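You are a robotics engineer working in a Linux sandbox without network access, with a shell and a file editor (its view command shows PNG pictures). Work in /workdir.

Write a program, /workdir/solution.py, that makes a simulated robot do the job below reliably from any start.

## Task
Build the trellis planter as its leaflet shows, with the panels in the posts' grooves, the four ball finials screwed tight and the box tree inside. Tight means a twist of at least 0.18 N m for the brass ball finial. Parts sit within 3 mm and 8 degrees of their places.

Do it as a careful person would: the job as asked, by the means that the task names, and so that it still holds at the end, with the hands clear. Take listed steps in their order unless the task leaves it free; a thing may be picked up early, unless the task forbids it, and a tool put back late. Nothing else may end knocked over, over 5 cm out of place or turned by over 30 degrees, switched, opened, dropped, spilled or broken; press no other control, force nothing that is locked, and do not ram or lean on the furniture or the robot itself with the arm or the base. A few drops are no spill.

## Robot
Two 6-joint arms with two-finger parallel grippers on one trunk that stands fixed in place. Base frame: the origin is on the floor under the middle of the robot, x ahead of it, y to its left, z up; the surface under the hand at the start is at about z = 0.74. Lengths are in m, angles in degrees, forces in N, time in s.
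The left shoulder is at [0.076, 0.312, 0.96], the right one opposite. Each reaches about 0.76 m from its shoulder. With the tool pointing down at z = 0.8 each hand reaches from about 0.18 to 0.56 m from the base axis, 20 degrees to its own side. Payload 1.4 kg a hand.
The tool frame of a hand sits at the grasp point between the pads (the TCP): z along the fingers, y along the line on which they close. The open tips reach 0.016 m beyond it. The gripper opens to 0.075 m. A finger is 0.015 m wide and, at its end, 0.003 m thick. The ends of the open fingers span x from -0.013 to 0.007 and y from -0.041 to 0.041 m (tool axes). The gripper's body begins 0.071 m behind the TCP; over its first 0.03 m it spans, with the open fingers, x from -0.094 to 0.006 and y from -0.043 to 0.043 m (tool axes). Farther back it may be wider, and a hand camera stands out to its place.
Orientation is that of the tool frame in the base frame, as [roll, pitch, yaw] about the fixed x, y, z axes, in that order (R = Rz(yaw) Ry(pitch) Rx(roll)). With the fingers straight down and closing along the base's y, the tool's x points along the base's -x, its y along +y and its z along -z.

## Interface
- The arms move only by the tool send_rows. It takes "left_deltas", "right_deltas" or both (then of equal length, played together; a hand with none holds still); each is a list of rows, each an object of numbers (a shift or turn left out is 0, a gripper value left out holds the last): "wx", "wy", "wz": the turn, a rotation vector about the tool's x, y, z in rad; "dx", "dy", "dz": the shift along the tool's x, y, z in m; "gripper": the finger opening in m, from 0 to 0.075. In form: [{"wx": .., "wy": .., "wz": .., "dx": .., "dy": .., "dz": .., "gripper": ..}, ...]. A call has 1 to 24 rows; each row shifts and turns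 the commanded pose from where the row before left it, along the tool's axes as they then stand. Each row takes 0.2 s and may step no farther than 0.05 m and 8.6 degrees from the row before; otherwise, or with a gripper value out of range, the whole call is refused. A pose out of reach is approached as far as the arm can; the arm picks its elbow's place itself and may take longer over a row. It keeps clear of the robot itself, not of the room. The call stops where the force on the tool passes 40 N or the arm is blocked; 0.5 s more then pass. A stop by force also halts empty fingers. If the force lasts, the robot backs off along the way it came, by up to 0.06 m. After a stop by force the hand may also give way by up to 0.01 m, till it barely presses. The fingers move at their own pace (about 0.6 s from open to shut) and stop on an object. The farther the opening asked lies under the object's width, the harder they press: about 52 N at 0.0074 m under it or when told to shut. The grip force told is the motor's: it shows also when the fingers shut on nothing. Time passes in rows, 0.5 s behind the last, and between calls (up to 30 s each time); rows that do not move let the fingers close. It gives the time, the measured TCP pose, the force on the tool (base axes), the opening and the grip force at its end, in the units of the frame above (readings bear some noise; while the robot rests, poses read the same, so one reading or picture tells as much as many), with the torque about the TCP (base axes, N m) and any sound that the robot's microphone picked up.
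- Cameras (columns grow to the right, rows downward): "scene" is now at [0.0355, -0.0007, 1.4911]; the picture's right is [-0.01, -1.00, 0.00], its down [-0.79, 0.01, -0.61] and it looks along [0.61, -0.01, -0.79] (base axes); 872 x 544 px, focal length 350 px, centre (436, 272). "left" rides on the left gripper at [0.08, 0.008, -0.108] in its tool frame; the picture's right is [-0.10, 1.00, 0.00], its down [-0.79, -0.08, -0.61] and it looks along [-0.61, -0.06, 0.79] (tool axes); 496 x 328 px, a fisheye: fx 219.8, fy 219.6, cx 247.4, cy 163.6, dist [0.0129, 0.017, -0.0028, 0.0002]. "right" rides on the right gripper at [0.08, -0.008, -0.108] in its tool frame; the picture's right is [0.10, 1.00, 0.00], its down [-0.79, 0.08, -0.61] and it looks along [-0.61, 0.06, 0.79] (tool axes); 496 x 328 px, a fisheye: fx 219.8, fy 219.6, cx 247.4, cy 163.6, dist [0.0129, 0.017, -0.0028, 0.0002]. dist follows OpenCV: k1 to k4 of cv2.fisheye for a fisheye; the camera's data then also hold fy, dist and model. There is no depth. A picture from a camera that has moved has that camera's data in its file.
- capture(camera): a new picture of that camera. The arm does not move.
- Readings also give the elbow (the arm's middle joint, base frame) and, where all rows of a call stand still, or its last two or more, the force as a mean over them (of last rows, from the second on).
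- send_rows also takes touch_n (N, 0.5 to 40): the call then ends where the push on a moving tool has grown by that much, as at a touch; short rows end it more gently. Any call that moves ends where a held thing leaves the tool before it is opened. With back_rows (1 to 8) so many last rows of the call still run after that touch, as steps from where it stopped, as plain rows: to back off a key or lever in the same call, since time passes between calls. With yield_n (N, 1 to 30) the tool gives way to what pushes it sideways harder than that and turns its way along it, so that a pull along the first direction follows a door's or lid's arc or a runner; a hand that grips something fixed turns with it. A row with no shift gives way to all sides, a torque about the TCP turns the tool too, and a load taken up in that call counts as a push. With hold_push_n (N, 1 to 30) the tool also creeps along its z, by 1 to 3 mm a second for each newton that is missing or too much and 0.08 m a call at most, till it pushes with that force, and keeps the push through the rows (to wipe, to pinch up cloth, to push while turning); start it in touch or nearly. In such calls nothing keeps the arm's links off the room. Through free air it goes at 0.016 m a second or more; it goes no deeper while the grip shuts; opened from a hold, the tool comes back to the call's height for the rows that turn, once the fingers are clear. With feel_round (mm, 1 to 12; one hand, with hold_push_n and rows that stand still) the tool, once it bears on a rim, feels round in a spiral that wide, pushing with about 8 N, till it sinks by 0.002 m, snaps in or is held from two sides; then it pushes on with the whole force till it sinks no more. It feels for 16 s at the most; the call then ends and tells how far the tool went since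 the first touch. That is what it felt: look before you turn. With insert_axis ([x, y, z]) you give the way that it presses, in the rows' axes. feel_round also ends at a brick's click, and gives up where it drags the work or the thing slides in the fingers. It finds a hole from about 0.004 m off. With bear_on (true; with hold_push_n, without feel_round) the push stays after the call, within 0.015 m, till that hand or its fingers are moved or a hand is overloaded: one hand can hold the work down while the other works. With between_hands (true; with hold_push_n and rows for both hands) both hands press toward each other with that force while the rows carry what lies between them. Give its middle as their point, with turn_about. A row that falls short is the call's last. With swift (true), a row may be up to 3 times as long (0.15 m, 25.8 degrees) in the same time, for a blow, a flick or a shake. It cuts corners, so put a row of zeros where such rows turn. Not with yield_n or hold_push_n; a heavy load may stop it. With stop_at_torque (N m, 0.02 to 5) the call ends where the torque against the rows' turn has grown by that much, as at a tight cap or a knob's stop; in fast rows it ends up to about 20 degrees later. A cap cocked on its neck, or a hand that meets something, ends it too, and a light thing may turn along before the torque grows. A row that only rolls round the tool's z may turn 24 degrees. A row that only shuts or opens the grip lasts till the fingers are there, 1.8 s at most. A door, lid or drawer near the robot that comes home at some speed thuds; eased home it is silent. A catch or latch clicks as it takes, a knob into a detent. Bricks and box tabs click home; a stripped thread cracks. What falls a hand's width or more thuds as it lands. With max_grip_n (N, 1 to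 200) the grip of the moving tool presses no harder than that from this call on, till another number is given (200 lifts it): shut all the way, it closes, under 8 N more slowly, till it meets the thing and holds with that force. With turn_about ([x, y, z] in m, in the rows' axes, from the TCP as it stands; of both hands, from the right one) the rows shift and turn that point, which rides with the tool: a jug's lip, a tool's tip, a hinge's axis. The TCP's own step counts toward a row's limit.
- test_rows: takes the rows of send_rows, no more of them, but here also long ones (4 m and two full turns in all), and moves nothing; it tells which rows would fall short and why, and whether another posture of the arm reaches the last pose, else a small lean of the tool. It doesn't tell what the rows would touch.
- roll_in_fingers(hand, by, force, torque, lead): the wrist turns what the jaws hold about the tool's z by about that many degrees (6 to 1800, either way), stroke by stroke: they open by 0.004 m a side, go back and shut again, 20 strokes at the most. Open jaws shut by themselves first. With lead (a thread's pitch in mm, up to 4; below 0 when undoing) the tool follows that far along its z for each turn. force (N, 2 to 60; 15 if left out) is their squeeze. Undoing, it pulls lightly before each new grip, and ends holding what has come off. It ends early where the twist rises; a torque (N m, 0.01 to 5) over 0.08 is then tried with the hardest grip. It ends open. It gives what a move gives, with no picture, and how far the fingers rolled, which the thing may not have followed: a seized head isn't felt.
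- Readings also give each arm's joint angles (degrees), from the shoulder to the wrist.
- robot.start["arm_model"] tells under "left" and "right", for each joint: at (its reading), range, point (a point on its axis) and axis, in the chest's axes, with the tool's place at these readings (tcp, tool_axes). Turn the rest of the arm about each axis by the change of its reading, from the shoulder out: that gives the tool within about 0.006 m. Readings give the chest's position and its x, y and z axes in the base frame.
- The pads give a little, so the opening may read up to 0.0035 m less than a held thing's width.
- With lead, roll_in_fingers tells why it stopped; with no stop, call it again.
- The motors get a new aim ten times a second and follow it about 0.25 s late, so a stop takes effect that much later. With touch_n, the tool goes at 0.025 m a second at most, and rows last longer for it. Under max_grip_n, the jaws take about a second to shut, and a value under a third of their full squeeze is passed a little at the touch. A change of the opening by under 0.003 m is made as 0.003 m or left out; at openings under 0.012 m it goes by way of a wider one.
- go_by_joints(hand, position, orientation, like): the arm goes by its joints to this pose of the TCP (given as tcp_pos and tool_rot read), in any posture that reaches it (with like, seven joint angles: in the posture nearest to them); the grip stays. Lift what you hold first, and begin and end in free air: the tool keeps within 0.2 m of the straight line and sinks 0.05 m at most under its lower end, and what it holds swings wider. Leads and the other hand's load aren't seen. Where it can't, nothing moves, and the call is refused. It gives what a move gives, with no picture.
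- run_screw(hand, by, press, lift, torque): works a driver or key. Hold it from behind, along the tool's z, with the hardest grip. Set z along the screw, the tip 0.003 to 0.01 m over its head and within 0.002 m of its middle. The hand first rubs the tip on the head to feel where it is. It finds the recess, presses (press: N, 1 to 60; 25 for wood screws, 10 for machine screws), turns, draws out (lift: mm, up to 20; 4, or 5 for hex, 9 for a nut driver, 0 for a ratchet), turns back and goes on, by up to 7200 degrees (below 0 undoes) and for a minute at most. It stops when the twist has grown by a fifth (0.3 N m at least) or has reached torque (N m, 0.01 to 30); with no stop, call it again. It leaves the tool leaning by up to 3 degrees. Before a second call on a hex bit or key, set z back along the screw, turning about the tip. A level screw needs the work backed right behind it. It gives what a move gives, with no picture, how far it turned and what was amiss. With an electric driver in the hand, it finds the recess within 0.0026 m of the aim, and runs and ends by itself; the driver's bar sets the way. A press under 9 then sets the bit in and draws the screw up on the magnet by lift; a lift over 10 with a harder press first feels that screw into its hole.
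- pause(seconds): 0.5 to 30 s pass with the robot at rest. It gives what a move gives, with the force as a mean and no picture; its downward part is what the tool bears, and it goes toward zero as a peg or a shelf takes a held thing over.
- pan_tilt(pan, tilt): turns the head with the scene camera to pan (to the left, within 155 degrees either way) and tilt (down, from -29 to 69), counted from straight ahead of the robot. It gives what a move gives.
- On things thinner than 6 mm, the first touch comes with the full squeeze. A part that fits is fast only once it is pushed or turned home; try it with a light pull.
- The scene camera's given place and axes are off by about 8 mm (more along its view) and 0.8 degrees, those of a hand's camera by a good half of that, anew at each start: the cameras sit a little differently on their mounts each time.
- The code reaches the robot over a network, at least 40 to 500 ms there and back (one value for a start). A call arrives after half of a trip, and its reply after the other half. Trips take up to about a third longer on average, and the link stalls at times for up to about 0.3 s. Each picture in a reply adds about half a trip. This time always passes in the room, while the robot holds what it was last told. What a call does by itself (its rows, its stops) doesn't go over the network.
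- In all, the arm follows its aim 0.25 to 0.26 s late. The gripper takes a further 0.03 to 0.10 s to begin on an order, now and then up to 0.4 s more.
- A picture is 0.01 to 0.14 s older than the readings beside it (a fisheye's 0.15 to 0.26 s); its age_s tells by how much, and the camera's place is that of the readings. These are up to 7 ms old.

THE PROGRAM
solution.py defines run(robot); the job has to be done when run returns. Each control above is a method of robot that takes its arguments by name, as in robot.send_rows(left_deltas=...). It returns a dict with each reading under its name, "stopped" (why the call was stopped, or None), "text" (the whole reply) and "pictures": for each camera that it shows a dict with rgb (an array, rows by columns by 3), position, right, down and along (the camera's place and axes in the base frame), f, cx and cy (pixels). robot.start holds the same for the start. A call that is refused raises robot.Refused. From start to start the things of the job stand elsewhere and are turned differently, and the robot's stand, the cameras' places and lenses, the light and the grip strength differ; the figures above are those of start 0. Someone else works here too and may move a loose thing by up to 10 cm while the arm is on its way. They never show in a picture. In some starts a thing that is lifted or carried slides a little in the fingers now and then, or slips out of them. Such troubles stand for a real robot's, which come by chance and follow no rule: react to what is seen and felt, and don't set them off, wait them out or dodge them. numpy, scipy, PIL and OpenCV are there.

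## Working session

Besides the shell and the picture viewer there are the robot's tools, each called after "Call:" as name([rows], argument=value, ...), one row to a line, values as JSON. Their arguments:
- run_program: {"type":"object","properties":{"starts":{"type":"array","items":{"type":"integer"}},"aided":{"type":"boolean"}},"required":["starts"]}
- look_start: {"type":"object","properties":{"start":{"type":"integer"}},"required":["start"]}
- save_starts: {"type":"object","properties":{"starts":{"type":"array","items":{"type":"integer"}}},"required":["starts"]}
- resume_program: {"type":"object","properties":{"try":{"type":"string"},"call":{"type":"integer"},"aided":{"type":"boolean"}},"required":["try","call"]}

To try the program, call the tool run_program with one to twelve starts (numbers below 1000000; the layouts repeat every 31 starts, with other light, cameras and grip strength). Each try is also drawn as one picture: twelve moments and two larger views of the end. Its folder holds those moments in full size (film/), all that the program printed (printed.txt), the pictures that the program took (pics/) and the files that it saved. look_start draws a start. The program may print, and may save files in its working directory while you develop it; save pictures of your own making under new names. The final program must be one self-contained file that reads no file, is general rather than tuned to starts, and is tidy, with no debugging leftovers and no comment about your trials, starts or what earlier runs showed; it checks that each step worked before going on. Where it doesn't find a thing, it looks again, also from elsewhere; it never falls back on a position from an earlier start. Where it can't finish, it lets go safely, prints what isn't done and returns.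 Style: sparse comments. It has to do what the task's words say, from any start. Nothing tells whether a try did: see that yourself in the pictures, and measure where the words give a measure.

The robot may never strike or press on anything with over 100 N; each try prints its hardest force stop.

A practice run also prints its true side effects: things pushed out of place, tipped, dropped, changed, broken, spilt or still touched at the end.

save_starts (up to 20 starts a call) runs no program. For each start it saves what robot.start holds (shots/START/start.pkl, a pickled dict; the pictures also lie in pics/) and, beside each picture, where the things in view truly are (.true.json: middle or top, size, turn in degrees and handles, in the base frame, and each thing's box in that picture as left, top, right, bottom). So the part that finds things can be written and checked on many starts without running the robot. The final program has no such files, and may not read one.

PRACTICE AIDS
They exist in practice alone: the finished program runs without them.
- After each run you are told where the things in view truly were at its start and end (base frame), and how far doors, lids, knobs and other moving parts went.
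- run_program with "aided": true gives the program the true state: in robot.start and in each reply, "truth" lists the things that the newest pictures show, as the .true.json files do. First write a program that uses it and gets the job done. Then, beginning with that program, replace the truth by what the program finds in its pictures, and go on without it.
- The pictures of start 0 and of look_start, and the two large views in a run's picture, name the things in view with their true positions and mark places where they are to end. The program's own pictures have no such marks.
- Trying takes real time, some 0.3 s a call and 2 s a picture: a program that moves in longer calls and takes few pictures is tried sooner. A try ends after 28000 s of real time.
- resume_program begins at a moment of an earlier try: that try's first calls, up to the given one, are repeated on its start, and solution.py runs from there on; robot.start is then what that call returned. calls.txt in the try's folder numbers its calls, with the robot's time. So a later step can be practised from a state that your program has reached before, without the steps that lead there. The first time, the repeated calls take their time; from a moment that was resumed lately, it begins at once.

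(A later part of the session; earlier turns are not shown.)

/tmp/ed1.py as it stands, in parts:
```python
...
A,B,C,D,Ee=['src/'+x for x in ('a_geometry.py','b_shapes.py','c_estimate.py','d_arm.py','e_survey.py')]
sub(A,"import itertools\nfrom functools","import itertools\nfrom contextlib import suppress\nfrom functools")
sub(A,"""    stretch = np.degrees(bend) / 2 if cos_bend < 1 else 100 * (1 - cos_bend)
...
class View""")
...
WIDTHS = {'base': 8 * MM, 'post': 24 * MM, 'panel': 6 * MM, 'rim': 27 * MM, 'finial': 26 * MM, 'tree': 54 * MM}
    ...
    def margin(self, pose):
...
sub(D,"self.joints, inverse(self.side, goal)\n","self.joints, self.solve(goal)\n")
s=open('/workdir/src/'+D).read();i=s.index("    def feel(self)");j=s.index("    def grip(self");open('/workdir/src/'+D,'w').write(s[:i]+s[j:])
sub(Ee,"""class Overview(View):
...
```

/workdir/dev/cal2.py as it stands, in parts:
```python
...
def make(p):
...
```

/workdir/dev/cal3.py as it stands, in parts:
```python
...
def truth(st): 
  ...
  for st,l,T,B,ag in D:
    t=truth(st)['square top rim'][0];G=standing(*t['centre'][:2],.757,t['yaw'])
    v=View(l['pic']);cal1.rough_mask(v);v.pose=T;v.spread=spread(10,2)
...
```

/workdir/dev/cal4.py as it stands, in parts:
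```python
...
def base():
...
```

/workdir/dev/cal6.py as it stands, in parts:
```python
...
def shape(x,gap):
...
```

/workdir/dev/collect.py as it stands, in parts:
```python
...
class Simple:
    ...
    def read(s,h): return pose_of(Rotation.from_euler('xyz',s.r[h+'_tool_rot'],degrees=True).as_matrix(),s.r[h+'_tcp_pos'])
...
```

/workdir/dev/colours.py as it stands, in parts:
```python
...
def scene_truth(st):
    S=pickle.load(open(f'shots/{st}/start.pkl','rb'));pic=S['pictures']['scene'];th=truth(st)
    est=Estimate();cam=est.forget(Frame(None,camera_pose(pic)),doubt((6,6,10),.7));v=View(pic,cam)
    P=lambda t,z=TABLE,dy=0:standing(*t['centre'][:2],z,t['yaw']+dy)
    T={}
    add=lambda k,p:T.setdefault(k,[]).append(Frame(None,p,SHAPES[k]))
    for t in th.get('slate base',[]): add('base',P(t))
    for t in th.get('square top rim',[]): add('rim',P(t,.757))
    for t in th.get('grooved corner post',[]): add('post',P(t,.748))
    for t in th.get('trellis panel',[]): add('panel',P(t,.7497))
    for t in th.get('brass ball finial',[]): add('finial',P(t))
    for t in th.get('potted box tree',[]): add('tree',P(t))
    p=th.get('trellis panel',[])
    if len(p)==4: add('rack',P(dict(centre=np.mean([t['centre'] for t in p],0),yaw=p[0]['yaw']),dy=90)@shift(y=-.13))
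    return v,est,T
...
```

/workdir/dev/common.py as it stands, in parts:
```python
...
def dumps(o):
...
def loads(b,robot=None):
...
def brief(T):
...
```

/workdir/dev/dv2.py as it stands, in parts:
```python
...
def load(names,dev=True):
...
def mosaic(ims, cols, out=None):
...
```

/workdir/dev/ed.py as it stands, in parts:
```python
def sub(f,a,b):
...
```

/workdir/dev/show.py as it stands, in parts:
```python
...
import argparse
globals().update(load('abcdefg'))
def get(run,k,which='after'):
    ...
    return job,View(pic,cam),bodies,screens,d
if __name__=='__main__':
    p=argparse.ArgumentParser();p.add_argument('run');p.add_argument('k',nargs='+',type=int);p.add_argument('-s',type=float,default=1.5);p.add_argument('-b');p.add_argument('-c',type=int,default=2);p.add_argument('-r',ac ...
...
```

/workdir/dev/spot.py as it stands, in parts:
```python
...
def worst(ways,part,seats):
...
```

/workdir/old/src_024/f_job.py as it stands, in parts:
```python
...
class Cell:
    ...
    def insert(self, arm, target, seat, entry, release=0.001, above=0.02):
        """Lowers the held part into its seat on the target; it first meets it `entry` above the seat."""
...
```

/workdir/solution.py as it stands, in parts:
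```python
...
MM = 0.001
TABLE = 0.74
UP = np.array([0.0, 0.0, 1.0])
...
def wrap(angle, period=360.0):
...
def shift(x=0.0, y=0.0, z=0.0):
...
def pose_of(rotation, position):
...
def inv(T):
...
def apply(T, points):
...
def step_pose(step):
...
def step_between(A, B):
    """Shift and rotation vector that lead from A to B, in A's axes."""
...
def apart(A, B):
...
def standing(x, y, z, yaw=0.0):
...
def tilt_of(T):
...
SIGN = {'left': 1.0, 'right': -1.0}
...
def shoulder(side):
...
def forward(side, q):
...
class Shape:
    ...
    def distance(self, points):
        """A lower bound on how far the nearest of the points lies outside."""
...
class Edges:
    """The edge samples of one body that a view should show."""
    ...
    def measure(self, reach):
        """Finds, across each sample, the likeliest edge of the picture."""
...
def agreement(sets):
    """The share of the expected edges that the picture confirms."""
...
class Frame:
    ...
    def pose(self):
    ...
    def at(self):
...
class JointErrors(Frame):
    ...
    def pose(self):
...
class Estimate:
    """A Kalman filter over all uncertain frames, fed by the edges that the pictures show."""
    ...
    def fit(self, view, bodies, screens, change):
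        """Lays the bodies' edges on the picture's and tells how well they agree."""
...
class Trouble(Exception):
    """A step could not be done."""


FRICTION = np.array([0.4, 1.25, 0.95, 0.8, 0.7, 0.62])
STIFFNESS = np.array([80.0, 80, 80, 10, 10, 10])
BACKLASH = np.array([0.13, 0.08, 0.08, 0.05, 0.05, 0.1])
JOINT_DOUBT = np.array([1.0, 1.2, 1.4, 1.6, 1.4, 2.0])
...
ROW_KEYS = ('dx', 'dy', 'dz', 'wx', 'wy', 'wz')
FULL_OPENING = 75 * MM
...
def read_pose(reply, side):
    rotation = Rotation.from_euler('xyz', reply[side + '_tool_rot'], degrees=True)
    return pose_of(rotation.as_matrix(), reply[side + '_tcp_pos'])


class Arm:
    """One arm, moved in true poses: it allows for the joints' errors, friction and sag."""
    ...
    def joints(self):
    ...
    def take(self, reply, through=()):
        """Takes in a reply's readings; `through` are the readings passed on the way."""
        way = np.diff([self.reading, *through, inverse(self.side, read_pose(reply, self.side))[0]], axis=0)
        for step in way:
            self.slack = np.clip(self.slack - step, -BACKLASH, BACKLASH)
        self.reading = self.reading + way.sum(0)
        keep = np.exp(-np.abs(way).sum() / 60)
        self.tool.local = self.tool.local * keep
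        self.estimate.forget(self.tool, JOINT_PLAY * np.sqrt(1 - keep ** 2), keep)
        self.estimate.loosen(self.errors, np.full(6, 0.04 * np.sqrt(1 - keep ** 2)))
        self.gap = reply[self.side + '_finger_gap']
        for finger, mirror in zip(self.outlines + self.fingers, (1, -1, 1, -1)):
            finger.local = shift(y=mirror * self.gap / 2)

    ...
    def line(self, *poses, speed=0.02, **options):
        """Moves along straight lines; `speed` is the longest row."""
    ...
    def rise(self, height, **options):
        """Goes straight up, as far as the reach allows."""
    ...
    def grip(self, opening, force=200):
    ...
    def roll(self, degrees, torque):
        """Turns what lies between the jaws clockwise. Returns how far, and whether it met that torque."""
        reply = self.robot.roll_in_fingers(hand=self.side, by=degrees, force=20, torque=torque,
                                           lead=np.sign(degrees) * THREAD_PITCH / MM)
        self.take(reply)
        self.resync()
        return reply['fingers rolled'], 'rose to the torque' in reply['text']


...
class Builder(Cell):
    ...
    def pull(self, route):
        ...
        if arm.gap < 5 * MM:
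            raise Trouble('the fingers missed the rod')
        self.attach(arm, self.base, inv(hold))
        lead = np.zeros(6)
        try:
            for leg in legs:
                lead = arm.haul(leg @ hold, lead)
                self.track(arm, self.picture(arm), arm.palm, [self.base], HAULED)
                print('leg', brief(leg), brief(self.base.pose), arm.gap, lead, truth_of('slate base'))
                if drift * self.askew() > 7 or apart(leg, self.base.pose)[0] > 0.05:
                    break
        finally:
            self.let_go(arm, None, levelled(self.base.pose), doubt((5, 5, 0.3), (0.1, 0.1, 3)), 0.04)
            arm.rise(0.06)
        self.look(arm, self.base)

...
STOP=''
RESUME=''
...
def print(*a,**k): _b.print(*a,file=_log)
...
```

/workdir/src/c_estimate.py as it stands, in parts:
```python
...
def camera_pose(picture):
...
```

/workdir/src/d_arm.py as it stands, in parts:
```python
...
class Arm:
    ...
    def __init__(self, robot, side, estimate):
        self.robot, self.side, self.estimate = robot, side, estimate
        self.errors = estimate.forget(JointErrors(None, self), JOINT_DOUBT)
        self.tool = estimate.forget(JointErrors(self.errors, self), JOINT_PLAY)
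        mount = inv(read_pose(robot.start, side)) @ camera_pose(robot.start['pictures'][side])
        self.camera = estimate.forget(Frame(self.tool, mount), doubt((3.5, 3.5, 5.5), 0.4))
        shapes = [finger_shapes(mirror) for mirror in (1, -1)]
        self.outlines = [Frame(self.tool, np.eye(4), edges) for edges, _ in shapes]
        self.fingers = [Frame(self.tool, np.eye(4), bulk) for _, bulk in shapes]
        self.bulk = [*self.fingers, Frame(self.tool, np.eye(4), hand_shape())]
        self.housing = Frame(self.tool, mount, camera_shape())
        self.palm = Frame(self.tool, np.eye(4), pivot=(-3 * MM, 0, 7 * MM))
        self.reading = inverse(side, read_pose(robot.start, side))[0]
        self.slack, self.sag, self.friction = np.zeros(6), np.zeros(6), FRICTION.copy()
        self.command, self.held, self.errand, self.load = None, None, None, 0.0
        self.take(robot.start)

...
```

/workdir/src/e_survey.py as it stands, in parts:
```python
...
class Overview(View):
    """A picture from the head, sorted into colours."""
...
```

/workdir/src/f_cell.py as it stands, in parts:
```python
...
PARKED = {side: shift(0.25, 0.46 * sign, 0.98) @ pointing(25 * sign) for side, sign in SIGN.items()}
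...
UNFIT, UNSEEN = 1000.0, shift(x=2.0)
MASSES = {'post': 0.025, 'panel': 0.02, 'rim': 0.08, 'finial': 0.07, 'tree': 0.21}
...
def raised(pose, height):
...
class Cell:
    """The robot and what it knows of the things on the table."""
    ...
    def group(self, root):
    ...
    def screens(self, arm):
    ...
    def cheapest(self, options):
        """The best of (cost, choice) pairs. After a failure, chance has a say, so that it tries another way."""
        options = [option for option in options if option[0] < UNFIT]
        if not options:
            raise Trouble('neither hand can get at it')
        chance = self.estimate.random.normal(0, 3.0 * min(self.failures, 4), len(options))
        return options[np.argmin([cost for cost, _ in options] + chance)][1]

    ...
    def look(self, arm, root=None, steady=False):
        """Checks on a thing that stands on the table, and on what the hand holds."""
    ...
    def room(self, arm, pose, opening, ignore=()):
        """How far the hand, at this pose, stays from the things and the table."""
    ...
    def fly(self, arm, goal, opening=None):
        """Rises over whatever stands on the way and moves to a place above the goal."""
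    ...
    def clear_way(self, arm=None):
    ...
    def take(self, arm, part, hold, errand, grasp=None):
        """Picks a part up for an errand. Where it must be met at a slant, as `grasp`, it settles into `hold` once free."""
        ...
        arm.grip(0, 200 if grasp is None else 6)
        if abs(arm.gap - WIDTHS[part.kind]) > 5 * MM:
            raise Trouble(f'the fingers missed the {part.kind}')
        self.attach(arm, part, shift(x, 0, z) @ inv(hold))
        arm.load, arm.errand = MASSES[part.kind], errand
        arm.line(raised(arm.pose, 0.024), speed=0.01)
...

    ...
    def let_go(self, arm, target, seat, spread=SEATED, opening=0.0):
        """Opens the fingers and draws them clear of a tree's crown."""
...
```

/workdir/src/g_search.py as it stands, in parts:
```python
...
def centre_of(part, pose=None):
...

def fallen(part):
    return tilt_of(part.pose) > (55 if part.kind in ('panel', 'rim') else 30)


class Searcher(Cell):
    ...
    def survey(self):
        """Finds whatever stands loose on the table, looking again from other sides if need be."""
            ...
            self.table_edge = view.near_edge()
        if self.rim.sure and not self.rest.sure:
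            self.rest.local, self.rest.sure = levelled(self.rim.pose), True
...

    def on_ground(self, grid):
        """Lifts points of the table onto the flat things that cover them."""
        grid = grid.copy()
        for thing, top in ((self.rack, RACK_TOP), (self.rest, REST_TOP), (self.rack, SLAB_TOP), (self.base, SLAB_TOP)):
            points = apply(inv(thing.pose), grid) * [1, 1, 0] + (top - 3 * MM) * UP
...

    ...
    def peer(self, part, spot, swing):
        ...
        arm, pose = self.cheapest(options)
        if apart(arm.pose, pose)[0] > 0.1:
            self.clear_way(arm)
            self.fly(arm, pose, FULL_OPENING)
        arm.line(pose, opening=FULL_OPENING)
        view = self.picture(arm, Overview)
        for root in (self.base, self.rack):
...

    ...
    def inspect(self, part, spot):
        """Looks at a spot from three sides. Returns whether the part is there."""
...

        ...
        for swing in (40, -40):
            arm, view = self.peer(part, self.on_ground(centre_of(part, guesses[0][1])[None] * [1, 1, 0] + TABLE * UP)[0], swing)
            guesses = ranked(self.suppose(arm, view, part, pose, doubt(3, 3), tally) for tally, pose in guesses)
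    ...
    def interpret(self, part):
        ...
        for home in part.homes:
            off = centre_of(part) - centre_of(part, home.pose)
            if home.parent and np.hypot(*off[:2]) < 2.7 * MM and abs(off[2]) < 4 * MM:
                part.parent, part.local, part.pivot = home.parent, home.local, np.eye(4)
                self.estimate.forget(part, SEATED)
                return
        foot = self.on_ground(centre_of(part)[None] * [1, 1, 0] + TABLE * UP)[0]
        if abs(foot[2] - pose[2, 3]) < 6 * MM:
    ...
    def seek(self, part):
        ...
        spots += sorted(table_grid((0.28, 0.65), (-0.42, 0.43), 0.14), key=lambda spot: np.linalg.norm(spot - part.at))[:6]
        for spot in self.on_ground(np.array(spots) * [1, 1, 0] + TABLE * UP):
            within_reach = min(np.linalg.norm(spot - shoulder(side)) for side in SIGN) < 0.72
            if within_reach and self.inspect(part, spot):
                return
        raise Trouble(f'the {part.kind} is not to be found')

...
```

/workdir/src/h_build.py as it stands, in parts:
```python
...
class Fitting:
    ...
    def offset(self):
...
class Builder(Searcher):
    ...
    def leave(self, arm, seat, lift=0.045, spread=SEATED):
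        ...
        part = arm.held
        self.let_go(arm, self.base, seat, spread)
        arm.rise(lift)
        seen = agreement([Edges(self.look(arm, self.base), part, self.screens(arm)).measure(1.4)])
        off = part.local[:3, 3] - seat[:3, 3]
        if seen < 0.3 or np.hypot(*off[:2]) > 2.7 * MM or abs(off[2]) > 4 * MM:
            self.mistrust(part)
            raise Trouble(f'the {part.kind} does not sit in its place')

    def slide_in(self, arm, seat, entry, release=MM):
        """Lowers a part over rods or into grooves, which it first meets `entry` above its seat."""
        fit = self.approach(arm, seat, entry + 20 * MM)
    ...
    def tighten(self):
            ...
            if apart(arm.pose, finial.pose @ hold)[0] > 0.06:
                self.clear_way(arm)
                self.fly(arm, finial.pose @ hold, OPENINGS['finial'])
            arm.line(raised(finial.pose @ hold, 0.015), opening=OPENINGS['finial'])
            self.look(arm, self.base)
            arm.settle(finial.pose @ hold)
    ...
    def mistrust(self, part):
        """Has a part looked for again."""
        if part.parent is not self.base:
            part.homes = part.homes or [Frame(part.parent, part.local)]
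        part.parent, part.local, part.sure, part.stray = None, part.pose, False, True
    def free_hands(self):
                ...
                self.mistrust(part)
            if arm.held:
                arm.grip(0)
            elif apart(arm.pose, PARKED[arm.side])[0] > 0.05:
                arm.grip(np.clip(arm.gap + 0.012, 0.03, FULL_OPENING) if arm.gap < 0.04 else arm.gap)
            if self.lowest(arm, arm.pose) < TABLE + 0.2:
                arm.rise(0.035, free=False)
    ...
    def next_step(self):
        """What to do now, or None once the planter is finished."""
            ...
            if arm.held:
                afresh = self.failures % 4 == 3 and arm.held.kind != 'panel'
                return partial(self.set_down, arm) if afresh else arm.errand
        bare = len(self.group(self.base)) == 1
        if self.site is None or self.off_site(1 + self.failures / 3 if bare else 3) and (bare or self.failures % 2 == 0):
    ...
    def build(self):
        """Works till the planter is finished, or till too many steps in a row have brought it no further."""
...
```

```bash
cd /workdir; python - <<'E'
s=open('/tmp/ed1.py').read()
head=s[:s.index('sub(A,"import itertools')];tail=s[s.index("s=open('/workdir/src/'+D)"):].replace("'/workdir/src/'+D","'/workdir/'+D")
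exec(head+tail)
F,G,H='src/f_cell.py','src/g_search.py','src/h_build.py'
sub(D,"""could not be done.\"\"\"
""","""could not be done.\"\"\"


class OutOfReach(Trouble):
    \"\"\"No way to do a step was found.\"\"\"
""")
sub(D,"self.command, self.held, self.errand, self.load = None, None, None, 0.0","self.command, self.held, self.errand, self.tries, self.load = None, None, None, 0, 0.0")
sub(F,"raise Trouble('neither hand","raise OutOfReach('neither hand")
sub(F,"arm.load, arm.errand = MASSES[part.kind], errand","arm.load, arm.errand, arm.tries = MASSES[part.kind], errand, 0")
sub(F,"if abs(arm.gap - WIDTHS[part.kind]) > 5 * MM:","if not -5 * MM < arm.gap - WIDTHS[part.kind] < 9 * MM:")
sub(G,"if self.rim.sure and not self.rest.sure:","if self.rim.sure and not self.rim.parent and not self.rest.sure:")
sub(G,"""        if apart(arm.pose, pose)[0] > 0.1:
            self.clear_way(arm)
            self.fly(arm, pose, FULL_OPENING)
        arm.line(pose, opening=FULL_OPENING)
""","""        self.clear_way(arm)
        self.fly(arm, pose, FULL_OPENING)
        arm.line(pose)
""")
sub(G,"""            within_reach = min(np.linalg.norm(spot - shoulder(side)) for side in SIGN) < 0.72
            if within_reach and self.inspect(part, spot):
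                return
""","""            with suppress(OutOfReach):
                if self.inspect(part, spot):
                    return
""")
sub(G,"""    def on_ground(self, grid):
        \"\"\"Lifts points of the table onto the flat things that cover them.\"\"\"
        grid = grid.copy()
""","""    def on_ground(self, grid):
        \"\"\"Puts points down on the table, or on the flat things that cover it there.\"\"\"
        grid = np.atleast_2d(grid) * [1, 1, 0] + TABLE * UP
""")
sub(G,"self.on_ground(centre_of(part, guesses[0][1])[None] * [1, 1, 0] + TABLE * UP)[0]","self.on_ground(centre_of(part, guesses[0][1]))[0]")
sub(G,"self.on_ground(centre_of(part)[None] * [1, 1, 0] + TABLE * UP)[0]","self.on_ground(centre_of(part))[0]")
sub(G,"self.on_ground(np.array(spots) * [1, 1, 0] + TABLE * UP)","self.on_ground(spots)")
sub(H,"""        self.let_go(arm, self.base, seat, spread)
        arm.rise(lift)
        seen = agreement([Edges(self.look(arm, self.base), part, self.screens(arm)).measure(1.4)])
        off = part.local[:3, 3] - seat[:3, 3]
        if seen < 0.3 or np.hypot(*off[:2]) > 2.7 * MM or abs(off[2]) > 4 * MM:
            self.mistrust(part)
            raise Trouble(f'the {part.kind} does not sit in its place')
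""","""        try:
            self.let_go(arm, self.base, seat, spread)
            arm.rise(lift)
            seen = agreement([Edges(self.look(arm, self.base), part, self.screens(arm)).measure(1.4)])
            if seen < 0.3 or not in_place(part.local[:3, 3] - seat[:3, 3]):
                raise Trouble(f'the {part.kind} does not sit in its place')
        except Trouble:
            self.mistrust(part)
            raise
""")
sub(G,"""            off = centre_of(part) - centre_of(part, home.pose)
            if home.parent and np.hypot(*off[:2]) < 2.7 * MM and abs(off[2]) < 4 * MM:
""","""            if home.parent and in_place(centre_of(part) - centre_of(part, home.pose)):
""")
sub(G,"def fallen(part):","""def in_place(offset):
    return np.hypot(*offset[:2]) < 2.7 * MM and abs(offset[2]) < 4 * MM


def fallen(part):""")
sub(H,"""        if part.parent is not self.base:
            part.homes = part.homes or""","""        part.homes = part.homes or""")
sub(H,"""            if arm.held:
                arm.grip(0)
            elif apart(arm.pose, PARKED[arm.side])[0] > 0.05:
                arm.grip(np.clip(arm.gap + 0.012, 0.03, FULL_OPENING) if arm.gap < 0.04 else arm.gap)
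""","""            arm.tries += 1
            arm.grip(0 if arm.held else np.clip(arm.gap + 0.012, 0.03, FULL_OPENING))
""")
sub(H,"""                afresh = self.failures % 4 == 3 and arm.held.kind != 'panel'
                return partial(self.set_down, arm) if afresh else arm.errand
""","""                return arm.errand if arm.tries < 3 or arm.held.kind == 'panel' else partial(self.set_down, arm)
""")
E
cat > dev/hooks.py <<'E'

import traceback
_G={'truth':{},'troubles':[]}
import builtins as _b, sys as _sys
_log=open('log.txt','w',buffering=1)
def log(*a): _b.print(*a,file=_log)
class _Stop(Exception): pass
class _Rec:
    def __init__(s,robot):
        s._r=robot;s.start=robot.start;s.Refused=robot.Refused;s.n=0
    def __getattr__(s,name):
        f=getattr(s._r,name)
        def call(**k):
            try: r=f(**k)
            except s.Refused as e: log('   !! REFUSED',name,e);raise
            s.n+=1
            ex=[l for l in r.get('text','').split('\n') if l and not l.startswith(('time:','left_','right_','chest','head pan','left joints allow','right joints allow'))]
            if name!='capture' and (ex or r.get('stopped')): log('   !!',s.n,name,r.get('stopped'),ex)
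            if name=='capture': _G['pic']=s.n
            if r.get('truth') is not None: _G['truth']=r['truth']
            if 'right_force' in r: _G['last']=r
            return r
        return call
def truth_of(thing,base=None):
    if not _G['truth']: return ''
    kind=thing.kind
    h={'post':.043,'panel':.0425,'rim':.005,'finial':.0165,'tree':.0975,'base':.0665}[kind]
    c=apply(thing.pose,[0,0,h]);T=[t for t in _G['truth'] if kind in t['name']]
    if not T: return ''
    t=min(T,key=lambda t:np.linalg.norm(t['centre']-c))
    b=[t for t in _G['truth'] if t['name']=='slate base']
    if base is None or not b: return 'mine %s TRUE %s yaw %s tilt %s'%(c.round(3),t['centre'],t['yaw'],t['tilt'])
    B=standing(*b[0]['centre'][:2],TABLE+h,b[0]['yaw'])
    return 'TRUE %s yaw %.0f tilt %s'%(np.round(apply(inv(B),t['centre'])*1000,1),wrap(t['yaw']-b[0]['yaw'],90),t['tilt'])
def _dump(job,view,bodies,screens,kinds,a):
    pickle.dump(dict(after=dumps((job,view.camera,bodies,screens)),png=cv2.imencode('.png',view.rgb.astype(np.uint8))[1],focal=view.focal,centre=view.centre,dist=view.dist,truth=_G['truth'],kinds=kinds,a=a),open('look%03d.pkl'%_G['k'],'wb'))
_find=Estimate.find
def _find2(self,view,bodies,screens,least):
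    if _G.get('quiet'): return _find(self,view,bodies,screens,least)
    job=_G['job'];_G['k']=_G.get('k',0)+1
    before=[inv(view.camera.pose)@b.pose for b in bodies[:1]];t0=_time.process_time()
    a=_find(self,view,bodies,screens,least)
    kinds='+'.join(sorted({getattr(b,'kind','finger') for b in bodies}))
    d=step_between(before[0]@bodies[0].pivot,inv(view.camera.pose)@bodies[0].pose@bodies[0].pivot)
    log('   look %d call %d %s %.2f moved %s %s (%.1fs)'%(_G['k'],job.robot.n,kinds,a,np.round(d[:3]*1000,1),np.round(np.degrees(d[3:]),1),_time.process_time()-t0))
    if a>=least or _G.get('k0')!=job.robot.n: _dump(job,view,bodies,screens,kinds,a)
    _G['k0']=job.robot.n
    return a
Estimate.find=_find2
def _wrap(cls,name,before=None,after=None):
    f=getattr(cls,name)
    def g(self,*a,**k):
        if before: before(self,*a,**k)
        r=f(self,*a,**k)
        if after: after(self,r,*a,**k)
        return r
    g.__name__=name;setattr(cls,name,g)
def _note(tag,fit):
    fresh=_G.get('pic')==_G['job'].robot.n
    log(tag,np.round(fit.aside[:2]*1000,1),np.round(fit.offset*1000,1),'tilt %.1f'%tilt_of(fit.part.pose),truth_of(fit.part,fit.base) if fresh else '')
_wrap(Fitting,'__init__',after=lambda s,r,*a:_G.update(fit=s))
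_wrap(Fitting,'missed',before=lambda s:_note('missed',s))
_wrap(Fitting,'lower',after=lambda s,r,h:_note('down',s))
_wrap(Cell,'look',after=lambda s,r,arm,*a,**k:_G.get('fit') and _G['fit'].part is arm.held and _note('seen',_G['fit']))
_wrap(Cell,'take',before=lambda s,arm,part,hold,errand,grasp=None:log('way',arm.side,part.kind,brief(part.pose),'tool',brief(part.pose@(hold if grasp is None else grasp))),after=lambda s,r,arm,*a:log('gap',arm.gap))
_wrap(Cell,'attach',before=lambda *a:_G.update(fit=None))
_wrap(Builder,'leave',before=lambda s,arm,*a:_G.update(left=arm.held),after=lambda s,r,arm,seat,*a:log('seated',_G['left'].kind,brief(inv(seat)@_G['left'].local),truth_of(_G['left'],s.base)))
_wrap(Builder,'pull',before=lambda s,arm,hold,legs,drift:log('pull',arm.side,brief(hold),len(legs),drift,brief(s.base.pose)))
_wrap(Arm,'roll',after=lambda s,r,*a:log('rolled',r,truth_of(_G['job'].focus,_G['job'].base)))
_wrap(Arm,'settle',after=lambda s,r,goal:log('settled',s.side,np.round(step_between(s.pose,goal)[:3]*1000,1),'q',s.joints.round()))
_wrap(Searcher,'suppose',before=lambda *a:_G.update(quiet=1),after=lambda s,r,arm,view,part,pose,*a:(_G.update(quiet=0),log('      guess',brief(pose),'->',brief(r[1]),r[0].round(1),'%.2f merit %.1f'%(np.divide(*r[0]),r[0]@(1,-.35)))))
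def _peered(s,r,part,spot,swing):
    _G['k']+=1;log('peer',_G['k'],r[0].side,spot.round(3),brief(r[0].pose));_dump(s,r[1],[part],s.screens(r[0]),'peer',0)
_wrap(Searcher,'peer',after=_peered)
_wrap(Searcher,'interpret',after=lambda s,r,part:log('FOUND',part.kind,part.parent and part.parent.kind,brief(part.pose),'tilt %.0f'%tilt_of(part.pose),truth_of(part)))
_cheapest=Cell.cheapest
def _cheapest2(self,options):
    options=list(options);log('cost %.0f of %d'%(min([o[0] for o in options],default=-1),sum(o[0]<UNFIT for o in options)));return _cheapest(self,options)
Cell.cheapest=_cheapest2
_follow=Arm.follow
_moves=[]
def _follow2(self,path,**k):
    start=self.joints;sag,fr=self.sag.copy(),self.friction.copy()
    try: return _follow(self,path,**k)
    finally: _moves.append(dict(side=self.side,start=start,path=np.array(path),end=self.joints,sag=sag,friction=fr,k=k,n=_G['job'].robot.n,held=self.held and self.held.kind,force=np.r_[_G['last'][self.side+'_force'],_G['last'][self.side+'_moment']]))
Arm.follow=_follow2
_next=Builder.next_step
def _next2(job):
    step=_next(job)
    if not step: log('== end call',job.robot.n);return
    name=getattr(step,'func',step).__name__;done=len(job.group(job.base))+len(job.tight)-1
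    _G['name']='%s/%d'%(name,done)
    log('==',_G['name'],'call',job.robot.n,'t %.0f'%_G.get('last',{}).get('time',0),'real %.0f'%(_time.time()-_G['t0']))
    open('state_%04d.bin'%job.robot.n,'wb').write(dumps((job,job.robot.n)))
    if STOP in(_G['name'],name) or _G.get('stop') and _G['stop'](job,name): raise _Stop
    def logged():
        try: step()
        except Exception as e:
            _G['troubles'].append(_G['name']+': '+str(e));log('TROUBLE',_G['name'],e,'call',job.robot.n);traceback.print_exc(file=_log,limit=-4)
            log('gaps',[a.gap for a in job.arms.values()],'q',[a.joints.round() for a in job.arms.values()],'truth',[(t['name'][-8:],t['centre'],t['yaw'],t['tilt']) for t in _G['truth']])
            raise
    return logged
Builder.next_step=_next2
def scenario(job): pass
def run(robot):
    np.set_printoptions(suppress=True,linewidth=200,precision=3)
    rec=_Rec(robot);_G['t0']=_time.time()
    if RESUME: job,rec.n=loads(base64.b64decode(RESUME),rec);_G['k']=500
    else: job=Builder(rec)
    _G['job']=job
    try: scenario(job);job.build()
    except _Stop: pass
    except Exception: traceback.print_exc(file=_log);_b.print(traceback.format_exc()[-300:])
    for a in job.arms.values(): log(a.side,'errors',a.errors.local,'friction',a.friction,'sag',a.sag)
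    T=_G['troubles'];_b.print('reached',_G.get('name'),'troubles',T[:6],len(T),'cpu %.0f'%_time.process_time())
    pickle.dump(_moves,open('moves.pkl','wb'))
E
cat > dev/make.py <<'E'
"""make.py [stop] [state file] [extra file] : dev build; make.py final : clean build"""
import sys,glob,base64
src=''.join(open(f).read() for f in sorted(glob.glob('/workdir/src/*.py')))
if sys.argv[1:2]==['final']: open('/workdir/solution.py','w').write(src);sys.exit()
a=sys.argv[1:]+['']*4
res=base64.b64encode(open(a[1],'rb').read()).decode() if a[1] else ''
src+=open('/workdir/dev/common.py').read()+'\nSTOP=%r\nRESUME=%r\n'%(a[0],res)+open('/workdir/dev/hooks.py').read()
if a[2]: src+=open(a[2]).read()
open('/workdir/solution.py','w').write(src);compile(src,'s','exec')
E
cat > dev/dry.py <<'E'
"""Kinematic dry run of the plans on all layouts."""
from dv2 import *
import time,traceback,contextlib
G=load('abcdefgh');globals().update(G)
class Ref(Exception): pass
class Fake:
    Refused=Ref
    def __init__(s,st):
        s.start=pickle.load(open(f'/workdir/shots/{st}/start.pkl','rb'));s.T={k:read_pose(s.start,k) for k in SIGN};s.gap={k:.075 for k in SIGN};s.n=0
    def reply(s):
        r=dict(stopped=None,text='');s.n+=1
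        for k in SIGN:
            r[k+'_tcp_pos']=s.T[k][:3,3];r[k+'_tool_rot']=Rotation.from_matrix(s.T[k][:3,:3]).as_euler('xyz',degrees=True);r[k+'_finger_gap']=s.gap[k]
        return r
    def go_by_joints(s,hand,position,orientation):
        s.T[hand]=pose_of(Rotation.from_euler('xyz',orientation,degrees=True).as_matrix(),position);return s.reply()
    def roll_in_fingers(s,**k):
        r=s.reply();r['fingers rolled']=k['by'];r['text']='rose to the torque';return r
    def send_rows(s,**k):
        for side in SIGN:
            for row in k.get(side+'_deltas',[]):
                s.T[side]=s.T[side]@step_pose(np.array([row.get(x,0) for x in ROW_KEYS]))
                if 'gripper' in row: s.gap[side]=row['gripper'] or s.width
        return s.reply()
def setup(st):
    R=Fake(st);job=Builder(R);th=pickle.load(open('/workdir/dev/layouts.pkl','rb'))[st]
    P=lambda t,z=TABLE,dy=0:standing(*t['centre'][:2],z,t['yaw']+dy)
    job.base.local=P(th['slate base'][0]);p=th['trellis panel'];job.rack.local=P(dict(centre=np.mean([t['centre'] for t in p],0),yaw=p[0]['yaw']),dy=90)@shift(y=-.13)
    job.rest.local=P(th['square top rim'][0]);job.rim.local=raised(job.rest.local,.017);job.tree.local=P(th['potted box tree'][0])
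    for f,t in zip(job.finials,th['brass ball finial']): f.local=P(t)
    for k in MASSES: MASSES[k]=1e-9
    for t in job.things: t.sure=True
    job.table_edge=.19
    job.picture=lambda arm:None;job.track=lambda *a:None;job.survey=job.clear_way;job.in_view=lambda *a:False
    job.leave=lambda arm,seat,lift=.045,*a:(job.let_go(arm,job.base,seat),arm.rise(lift))
    rf=job.reach_for
    def reach(arm,thing,*a,**k): R.width=WIDTHS.get(thing.kind,.008);job.target=thing;rf(arm,thing,*a,**k)
    job.reach_for=reach;job.target=None
    return R,job
def dry(st,verbose=False):
    R,job=setup(st);worst={};costs=[];name=''
    fo=Arm.follow
    def follow(self,path,**k):
        for q in list(path)[::2]:
            T=forward(self.side,q);m=self.margin(T)
            r=job.room(self,T,self.gap,[job.target,job.rest]+([job.base] if 'base' in name else []))*1000
            if self.held:
                pts=apply(T@inv(self.pose),self.held.skin)
                if k.get('free',True) and np.linalg.norm(path[-1]-path[0])>25:
                    r=min([r]+[1000*t.shape.distance(apply(inv(t.pose),pts)) for t in job.things if t is not self.held and t.kind not in('rack','rest')])
            w=worst.setdefault(name,[99,99,999]);w[0]=min(w[0],m);w[1]=min(w[1],r);w[2]=min(w[2],q[2])
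        return fo(self,path,**k)
    Arm.follow=follow
    ch=job.cheapest
    def cheap(o): o=list(o);costs.append((name,min([x[0] for x in o],default=-1)));return ch(o)
    job.cheapest=cheap;out='';job.clear_way()
    for i in range(60):
        step=job.next_step()
        if not step: break
        name=getattr(step,'func',step).__name__.replace('fetch_','')+str(len(job.group(job.base))+len(job.tight)-1)
        try: step()
        except Trouble as e:
            out+=' FAIL %s: %s'%(name,e)
            if verbose: traceback.print_exc()
            break
    else: out+=' ENDLESS'
    Arm.follow=fo
    print(st,'calls',R.n,'base',np.round(job.base.at[:2],3),'pulls',sum('base' in c[0] for c in costs),'|',' '.join('%.0f'%c[1] for c in costs if 'base' not in c[0]),'|',' '.join('%s m%.0f r%.0f q%.0f'%(k,*w) for k,w in worst.items() if w[0]<2 or w[1]<4 or w[2]<33),out,flush=True)
if __name__=='__main__':
    sts=[int(x) for x in sys.argv[1:]] or range(31)
    for st in sts: dry(st,len(sts)==1)
E
sed -i "s/load('abcdefg')/load('abcdefgh')/" dev/show.py
nproc; cd dev; time (seq 0 30 | OMP_NUM_THREADS=1 xargs -P 4 -n 4 python dry.py | sort -n)
```

```text
2Traceback (most recent call last):
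  File "/workdir/dev/dry.py", line 71, in <module>
    for st in sts: dry(st,len(sts)==1)
                   ~~~^^^^^^^^^^^^^^^^
  File "/workdir/dev/dry.py", line 41, in dry
    R,job=setup(st);worst={};costs=[];name=''
          ~~~~~^^^^
  File "/workdir/dev/dry.py", line 26, in setup
    R=Fake(st);job=Builder(R);th=pickle.load(open('/workdir/dev/layouts.pkl','rb'))[st]
                                             ~~~~^^^^^^^^^^^^^^^^^^^^^^^^^^^^^^^^^
FileNotFoundError: [Errno 2] No such file or directory: '/workdir/dev/layouts.pkl'
Traceback (most recent call last):
  File "/workdir/dev/dry.py", line 71, in <module>
    for st in sts: dry(st,len(sts)==1)
                   ~~~^^^^^^^^^^^^^^^^
  File "/workdir/dev/dry.py", line 41, in dry
    R,job=setup(st);worst={};costs=[];name=''
          ~~~~~^^^^
  File "/workdir/dev/dry.py", line 26, in setup
    R=Fake(st);job=Builder(R);th=pickle.load(open('/workdir/dev/layouts.pkl','rb'))[st]
                                             ~~~~^^^^^^^^^^^^^^^^^^^^^^^^^^^^^^^^^
FileNotFoundError: [Errno 2] No such file or directory: '/workdir/dev/layouts.pkl'
Traceback (most recent call last):
  File "/workdir/dev/dry.py", line 71, in <module>
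    for st in sts: dry(st,len(sts)==1)
                   ~~~^^^^^^^^^^^^^^^^
  File "/workdir/dev/dry.py", line 41, in dry
    R,job=setup(st);worst={};costs=[];name=''
          ~~~~~^^^^
  File "/workdir/dev/dry.py", line 26, in setup
    R=Fake(st);job=Builder(R);th=pickle.load(open('/workdir/dev/layouts.pkl','rb'))[st]
                                             ~~~~^^^^^^^^^^^^^^^^^^^^^^^^^^^^^^^^^
FileNotFoundError: [Errno 2] No such file or directory: '/workdir/dev/layouts.pkl'
Traceback (most recent call last):
  File "/workdir/dev/dry.py", line 71, in <module>
    for st in sts: dry(st,len(sts)==1)
                   ~~~^^^^^^^^^^^^^^^^
  File "/workdir/dev/dry.py", line 41, in dry
    R,job=setup(st);worst={};costs=[];name=''
          ~~~~~^^^^
  File "/workdir/dev/dry.py", line 26, in setup
    R=Fake(st);job=Builder(R);th=pickle.load(open('/workdir/dev/layouts.pkl','rb'))[st]
                                             ~~~~^^^^^^^^^^^^^^^^^^^^^^^^^^^^^^^^^
FileNotFoundError: [Errno 2] No such file or directory: '/workdir/dev/layouts.pkl'
Traceback (most recent call last):
  File "/workdir/dev/dry.py", line 71, in <module>
    for st in sts: dry(st,len(sts)==1)
                   ~~~^^^^^^^^^^^^^^^^
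  File "/workdir/dev/dry.py", line 41, in dry
    R,job=setup(st);worst={};costs=[];name=''
          ~~~~~^^^^
  File "/workdir/dev/dry.py", line 26, in setup
    R=Fake(st);job=Builder(R);th=pickle.load(open('/workdir/dev/layouts.pkl','rb'))[st]
                                             ~~~~^^^^^^^^^^^^^^^^^^^^^^^^^^^^^^^^^
FileNotFoundError: [Errno 2] No such file or directory: '/workdir/dev/layouts.pkl'
Traceback (most recent call last):
  File "/workdir/dev/dry.py", line 71, in <module>
    for st in sts: dry(st,len(sts)==1)
                   ~~~^^^^^^^^^^^^^^^^
  File "/workdir/dev/dry.py", line 41, in dry
    R,job=setup(st);worst={};costs=[];name=''
          ~~~~~^^^^
  File "/workdir/dev/dry.py", line 26, in setup
    R=Fake(st);job=Builder(R);th=pickle.load(open('/workdir/dev/layouts.pkl','rb'))[st]
                                             ~~~~^^^^^^^^^^^^^^^^^^^^^^^^^^^^^^^^^
FileNotFoundError: [Errno 2] No such file or directory: '/workdir/dev/layouts.pkl'
Traceback (most recent call last):
  File "/workdir/dev/dry.py", line 71, in <module>
    for st in sts: dry(st,len(sts)==1)
                   ~~~^^^^^^^^^^^^^^^^
  File "/workdir/dev/dry.py", line 41, in dry
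    R,job=setup(st);worst={};costs=[];name=''
          ~~~~~^^^^
  File "/workdir/dev/dry.py", line 26, in setup
    R=Fake(st);job=Builder(R);th=pickle.load(open('/workdir/dev/layouts.pkl','rb'))[st]
                                             ~~~~^^^^^^^^^^^^^^^^^^^^^^^^^^^^^^^^^
FileNotFoundError: [Errno 2] No such file or directory: '/workdir/dev/layouts.pkl'
Traceback (most recent call last):
  File "/workdir/dev/dry.py", line 71, in <module>
    for st in sts: dry(st,len(sts)==1)
                   ~~~^^^^^^^^^^^^^^^^
  File "/workdir/dev/dry.py", line 41, in dry
    R,job=setup(st);worst={};costs=[];name=''
          ~~~~~^^^^
  File "/workdir/dev/dry.py", line 26, in setup
    R=Fake(st);job=Builder(R);th=pickle.load(open('/workdir/dev/layouts.pkl','rb'))[st]
                                             ~~~~^^^^^^^^^^^^^^^^^^^^^^^^^^^^^^^^^
FileNotFoundError: [Errno 2] No such file or directory: '/workdir/dev/layouts.pkl'

real	0m2.143s
user	0m3.786s
sys	0m0.357s
```

```bash
cd /workdir/dev; sed -i "s#th=pickle.load(open('/workdir/dev/layouts.pkl','rb'))\[st\]#th=truth(st)#" dry.py; time (seq 0 30 | OMP_NUM_THREADS=1 xargs -P 2 -n 4 python dry.py 2>&1| sort -n | cut -c1-220)
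```

```text
0 calls 361 base [0.32 0.04] pulls 1 | 3 3 4 7 2 2 20 44 0 0 5 5 11 45 36 39 30 0 |  
1 calls 367 base [0.32 0.02] pulls 1 | 5 3 3 3 2 2 3 4 0 0 5 5 5 42 35 40 32 2 |  
2 calls 358 base [0.32 0.03] pulls 1 | 3 3 3 5 2 2 2 2 1 5 0 5 5 35 43 31 39 0 |  
3 calls 370 base [0.32 0.02] pulls 2 | 3 3 3 5 2 2 2 3 0 0 5 5 5 35 42 32 40 2 |  
4 calls 371 base [0.32 0.02] pulls 2 | 3 3 3 6 2 2 2 3 0 5 5 0 5 42 35 40 32 4 |  
5 calls 361 base [0.32 0.03] pulls 1 | 3 3 5 7 2 2 2 17 0 0 5 5 5 35 43 31 39 2 |  
6 calls 363 base [0.32 0.03] pulls 1 | 3 3 3 6 2 2 3 25 1 5 5 8 17 35 43 31 39 0 |  
7 calls 362 base [0.32 0.03] pulls 1 | 3 3 3 5 2 2 2 7 1 0 5 5 11 35 43 31 39 2 |  
8 calls 367 base [0.32 0.02] pulls 1 | 3 3 3 5 2 2 2 3 0 5 0 5 8 42 35 40 32 2 |  
9 calls 376 base [0.32 0.03] pulls 2 | 3 3 3 6 2 2 2 17 1 0 5 5 20 43 35 39 31 2 |  
10 calls 361 base [0.32 0.03] pulls 1 | 3 3 3 5 2 2 2 2 0 0 5 5 8 35 43 31 39 0 |  
11 calls 360 base [0.32 0.02] pulls 1 | 3 3 3 5 2 2 2 3 0 5 0 5 5 35 42 32 40 0 |  
12 calls 372 base [0.32 0.02] pulls 2 | 3 3 4 6 2 3 4 27 0 0 6 5 6 42 35 40 32 0 |  
13 calls 371 base [0.32 0.02] pulls 2 | 3 3 6 8 2 3 2 18 0 0 5 5 14 35 42 32 40 2 |  
14 calls 370 base [0.32 0.02] pulls 2 | 3 3 4 6 2 3 3 26 0 5 0 5 11 42 35 40 32 2 |  
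15 calls 366 base [0.32 0.02] pulls 1 | 5 3 3 3 2 2 2 3 0 0 5 5 5 42 35 40 32 0 |  
16 calls 363 base [0.32 0.03] pulls 1 | 3 3 3 5 2 2 2 2 1 0 8 6 11 35 43 31 39 0 |  
17 calls 364 base [0.32 0.06] pulls 1 | 3 3 3 5 2 2 2 2 1 2 5 6 12 37 47 29 38 0 |  
18 calls 373 base [0.32 0.03] pulls 2 | 3 3 3 5 2 2 2 2 0 5 6 0 22 35 43 31 39 0 |  
19 calls 358 base [0.32 0.02] pulls 1 | 3 3 3 5 2 2 2 3 0 0 5 9 5 35 42 32 40 0 |  
20 calls 372 base [0.32 0.02] pulls 2 | 3 3 3 5 2 2 2 3 0 10 0 5 5 35 42 32 40 0 |  
21 calls 373 base [0.32 0.02] pulls 2 | 3 3 3 5 2 2 2 3 0 0 5 5 6 35 42 32 40 0 |  
22 calls 363 base [0.32 0.02] pulls 1 | 3 3 3 5 2 2 2 3 0 1 12 12 6 35 42 32 40 0 |  
23 calls 364 base [0.32 0.02] pulls 1 | 5 3 3 3 2 3 2 2 0 0 10 5 5 35 42 32 40 0 |  m2 r99 q81 
24 calls 361 base [0.32 0.03] pulls 1 | 3 3 3 5 2 2 2 2 1 0 6 5 9 43 35 39 31 0 |  
25 calls 362 base [0.32 0.02] pulls 1 | 5 3 3 3 2 2 2 3 0 5 5 0 5 42 35 40 32 0 |  
26 calls 358 base [0.33 0.07] pulls 1 | 3 3 5 3 2 2 2 2 2 5 0 12 6 47 37 38 29 0 |  
27 calls 361 base [0.32 0.05] pulls 1 | 3 3 6 8 2 2 2 17 1 0 5 6 12 37 47 30 38 2 |  
28 calls 370 base [0.32 0.02] pulls 2 | 3 3 3 5 2 3 2 15 0 5 0 5 5 42 35 40 32 4 |  
29 calls 369 base [0.32 0.02] pulls 2 | 3 4 6 11 2 2 3 20 0 0 5 5 6 42 35 40 32 4 |  
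30 calls 362 base [0.32 0.02] pulls 1 | 3 3 3 5 3 2 4 27 0 0 5 11 6 42 35 40 32 2 |  
real	2m21.151s
user	4m19.212s
sys	0m10.063s
```

```bash
cd /workdir/dev; cat > t14.py <<'E'
from dry import *
for st in [int(x) for x in sys.argv[1:]]:
    R=Fake(st);job=Builder(R);th=truth(st);n=[0]
    def ov(p,t):
        n[0]+=1;pic=R.start['pictures']['scene'];job.neck.local=camera_pose(pic);return Overview(pic,job.eye)
    job.overview=ov
    try: job.survey()
    except Trouble as e: print(e)
    out=''
    for k,name in (('base','slate base'),('post','grooved corner post'),('panel','trellis panel'),('rim','square top rim'),('tree','potted box tree'),('finial','brass ball finial')):
        if name in th: out+=' %s %.0f'%(k,1000*max(min(np.linalg.norm(t.at[:2]-x['centre'][:2]) for t in job.things if t.kind==k) for x in th[name]))
    print(st,'views',n[0],out,'edge %.3f'%job.table_edge,[t.kind for t in job.things if not t.sure],flush=True)
E
time (seq 0 30 | OMP_NUM_THREADS=1 xargs -P 2 -n 4 python t14.py 2>&1| sort -n | cut -c1-220)
```

```text
0 views 1  base 3 post 5 panel 5 rim 3 tree 3 finial 7 edge 0.186 []
the rack is not to be found
1 views 3  base 17 post 17 panel 19 rim 7 tree 1352 finial 22 edge 0.190 ['tree']
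2 views 3  base 11 post 11 panel 10 rim 11 tree 13 finial 121 edge 0.190 ['finial']
3 views 1  base 8 post 11 panel 12 rim 8 tree 9 finial 9 edge 0.202 []
4 views 3  base 28 post 28 panel 26 rim 248 tree 1317 finial 44 edge 0.184 ['tree', 'finial']
5 views 3  base 7 post 8 panel 8 rim 7 tree 1353 finial 11 edge 0.190 ['tree']
6 views 3  base 6 post 5 panel 5 rim 7 tree 1409 finial 10 edge 0.184 ['tree']
7 views 1  base 7 post 6 panel 5 rim 10 tree 11 finial 13 edge 0.194 []
8 views 3  base 7 post 6 panel 6 rim 1509 tree 1363 finial 123 edge 0.200 ['rest', 'rim', 'tree', 'finial']
9 views 3  base 15 post 1512 panel 1521 rim 13 tree 14 finial 18 edge 0.192 ['rack']
10 views 1  base 20 post 16 panel 16 rim 20 tree 21 finial 25 edge 0.168 []
11 views 1  base 7 post 5 panel 4 rim 9 tree 11 finial 14 edge 0.194 []
12 views 3  base 13 post 14 panel 14 rim 13 tree 1405 finial 89 edge 0.192 ['tree', 'finial']
13 views 1  base 8 post 8 panel 7 rim 9 tree 10 finial 13 edge 0.212 []
14 views 1  base 9 post 10 panel 11 rim 10 tree 9 finial 11 edge 0.194 []
15 views 3  base 5 post 4 panel 5 rim 1534 tree 1373 finial 10 edge 0.188 ['rest', 'rim', 'tree']
16 views 3  base 7 post 7 panel 8 rim 7 tree 1411 finial 10 edge 0.190 ['tree']
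17 views 3  base 15 post 15 panel 15 rim 13 tree 1394 finial 18 edge 0.186 ['tree']
18 views 3  base 6 post 8 panel 7 rim 1531 tree 1402 finial 121 edge 0.192 ['rest', 'rim', 'tree', 'finial']
19 views 1  base 19 post 551 panel 569 rim 18 tree 17 finial 19 edge 0.174 []
20 views 3  base 10 post 389 panel 614 rim 10 tree 1400 finial 129 edge 0.180 ['tree', 'finial', 'finial', 'finial']
21 views 3  base 6 post 6 panel 6 rim 6 tree 1401 finial 74 edge 0.190 ['tree', 'finial']
22 views 1  base 6 post 7 panel 7 rim 6 tree 7 finial 12 edge 0.190 []
23 views 3  base 2 post 5 panel 5 rim 2 tree 1389 finial 4 edge 0.188 ['tree']
24 views 1  base 10 post 10 panel 10 rim 8 tree 8 finial 11 edge 0.180 []
25 views 3  base 13 post 15 panel 17 rim 9 tree 1407 finial 12 edge 0.176 ['tree']
26 views 1  base 2 post 3 panel 3 rim 5 tree 6 finial 9 edge 0.186 []
27 views 3  base 2 post 3 panel 3 rim 2 tree 1358 finial 4 edge 0.188 ['tree']
28 views 1  base 10 post 15 panel 17 rim 10 tree 11 finial 12 edge 0.204 []
29 views 1  base 3 post 5 panel 6 rim 3 tree 5 finial 4 edge 0.198 []
30 views 3  base 9 post 8 panel 9 rim 8 tree 1343 finial 306 edge 0.184 ['tree', 'finial', 'finial', 'finial']
real	1m38.072s
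user	3m7.895s
sys	0m1.752s
```

```bash
cd /workdir; ls shots/19/pics; python - <<'E'
import cv2,sys
sys.path.insert(0,'dev')
from dv2 import mosaic
mosaic([cv2.imread(f'shots/{s}/pics/000_scene.png')[60:460] for s in (9,19,20,5)],2,'v/a.png')
E
ls runs/026_start44/pics | grep scene | head; ls runs/024_start32/pics | grep scene | head -3; ls runs/*/pics/*scene.png | wc -l; cat runs/026_start44/pics/*_scene.json | head -30
```

```text
000_left.json
000_left.png
000_left.true.json
000_right.json
000_right.png
000_right.true.json
000_scene.json
000_scene.png
000_scene.true.json
000_scene.json
000_scene.png
015_scene.json
015_scene.png
586_scene.json
586_scene.png
592_scene.json
592_scene.png
634_scene.json
634_scene.png
000_scene.json
000_scene.png
019_scene.json
119
{"position": [0.0248, 0.0068, 1.4799], "right": [0.0956, -0.9954, 0.0], "down": [-0.8666, -0.0832, -0.492], "along": [0.4898, 0.047, -0.8706], "f": 447.9, "cx": 436.0, "cy": 272.0, "age_s": 0.025}{"position": [0.0232, 0.0002, 1.478], "right": [0.002, -1.0, 0.0], "down": [-0.8831, -0.0018, -0.4692], "along": [0.4692, 0.0009, -0.8831], "f": 447.9, "cx": 436.0, "cy": 272.0, "age_s": 0.05}{"position": [0.0232, 0.0002, 1.478], "right": [0.002, -1.0, 0.0], "down": [-0.8831, -0.0018, -0.4692], "along": [0.4692, 0.0009, -0.8831], "f": 447.9, "cx": 436.0, "cy": 272.0, "age_s": 0.05}{"position": [0.0232, 0.0002, 1.478], "right": [0.002, -1.0, 0.0], "down": [-0.8831, -0.0018, -0.4692], "along": [0.4692, 0.0009, -0.8831], "f": 447.9, "cx": 436.0, "cy": 272.0, "age_s": 0.039}{"position": [0.0232, 0.0002, 1.478], "right": [0.002, -1.0, 0.0], "down": [-0.8831, -0.0017, -0.4692], "along": [0.4692, 0.0009, -0.8831], "f": 447.9, "cx": 436.0, "cy": 272.0, "age_s": 0.021}{"position": [0.0232, 0.0002, 1.478], "right": [0.002, -1.0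, 0.0], "down": [-0.8831, -0.0018, -0.4692], "along": [0.4692, 0.0009, -0.8831], "f": 447.9, "cx": 436.0, "cy": 272.0, "age_s": 0.029}{"position": [0.0232, 0.0002, 1.478], "right": [0.002, -1.0, 0.0], "down": [-0.8831, -0.0018, -0.4692], "along": [0.4692, 0.0009, -0.8831], "f": 447.9, "cx": 436.0, "cy": 272.0, "age_s": 0.021}
```

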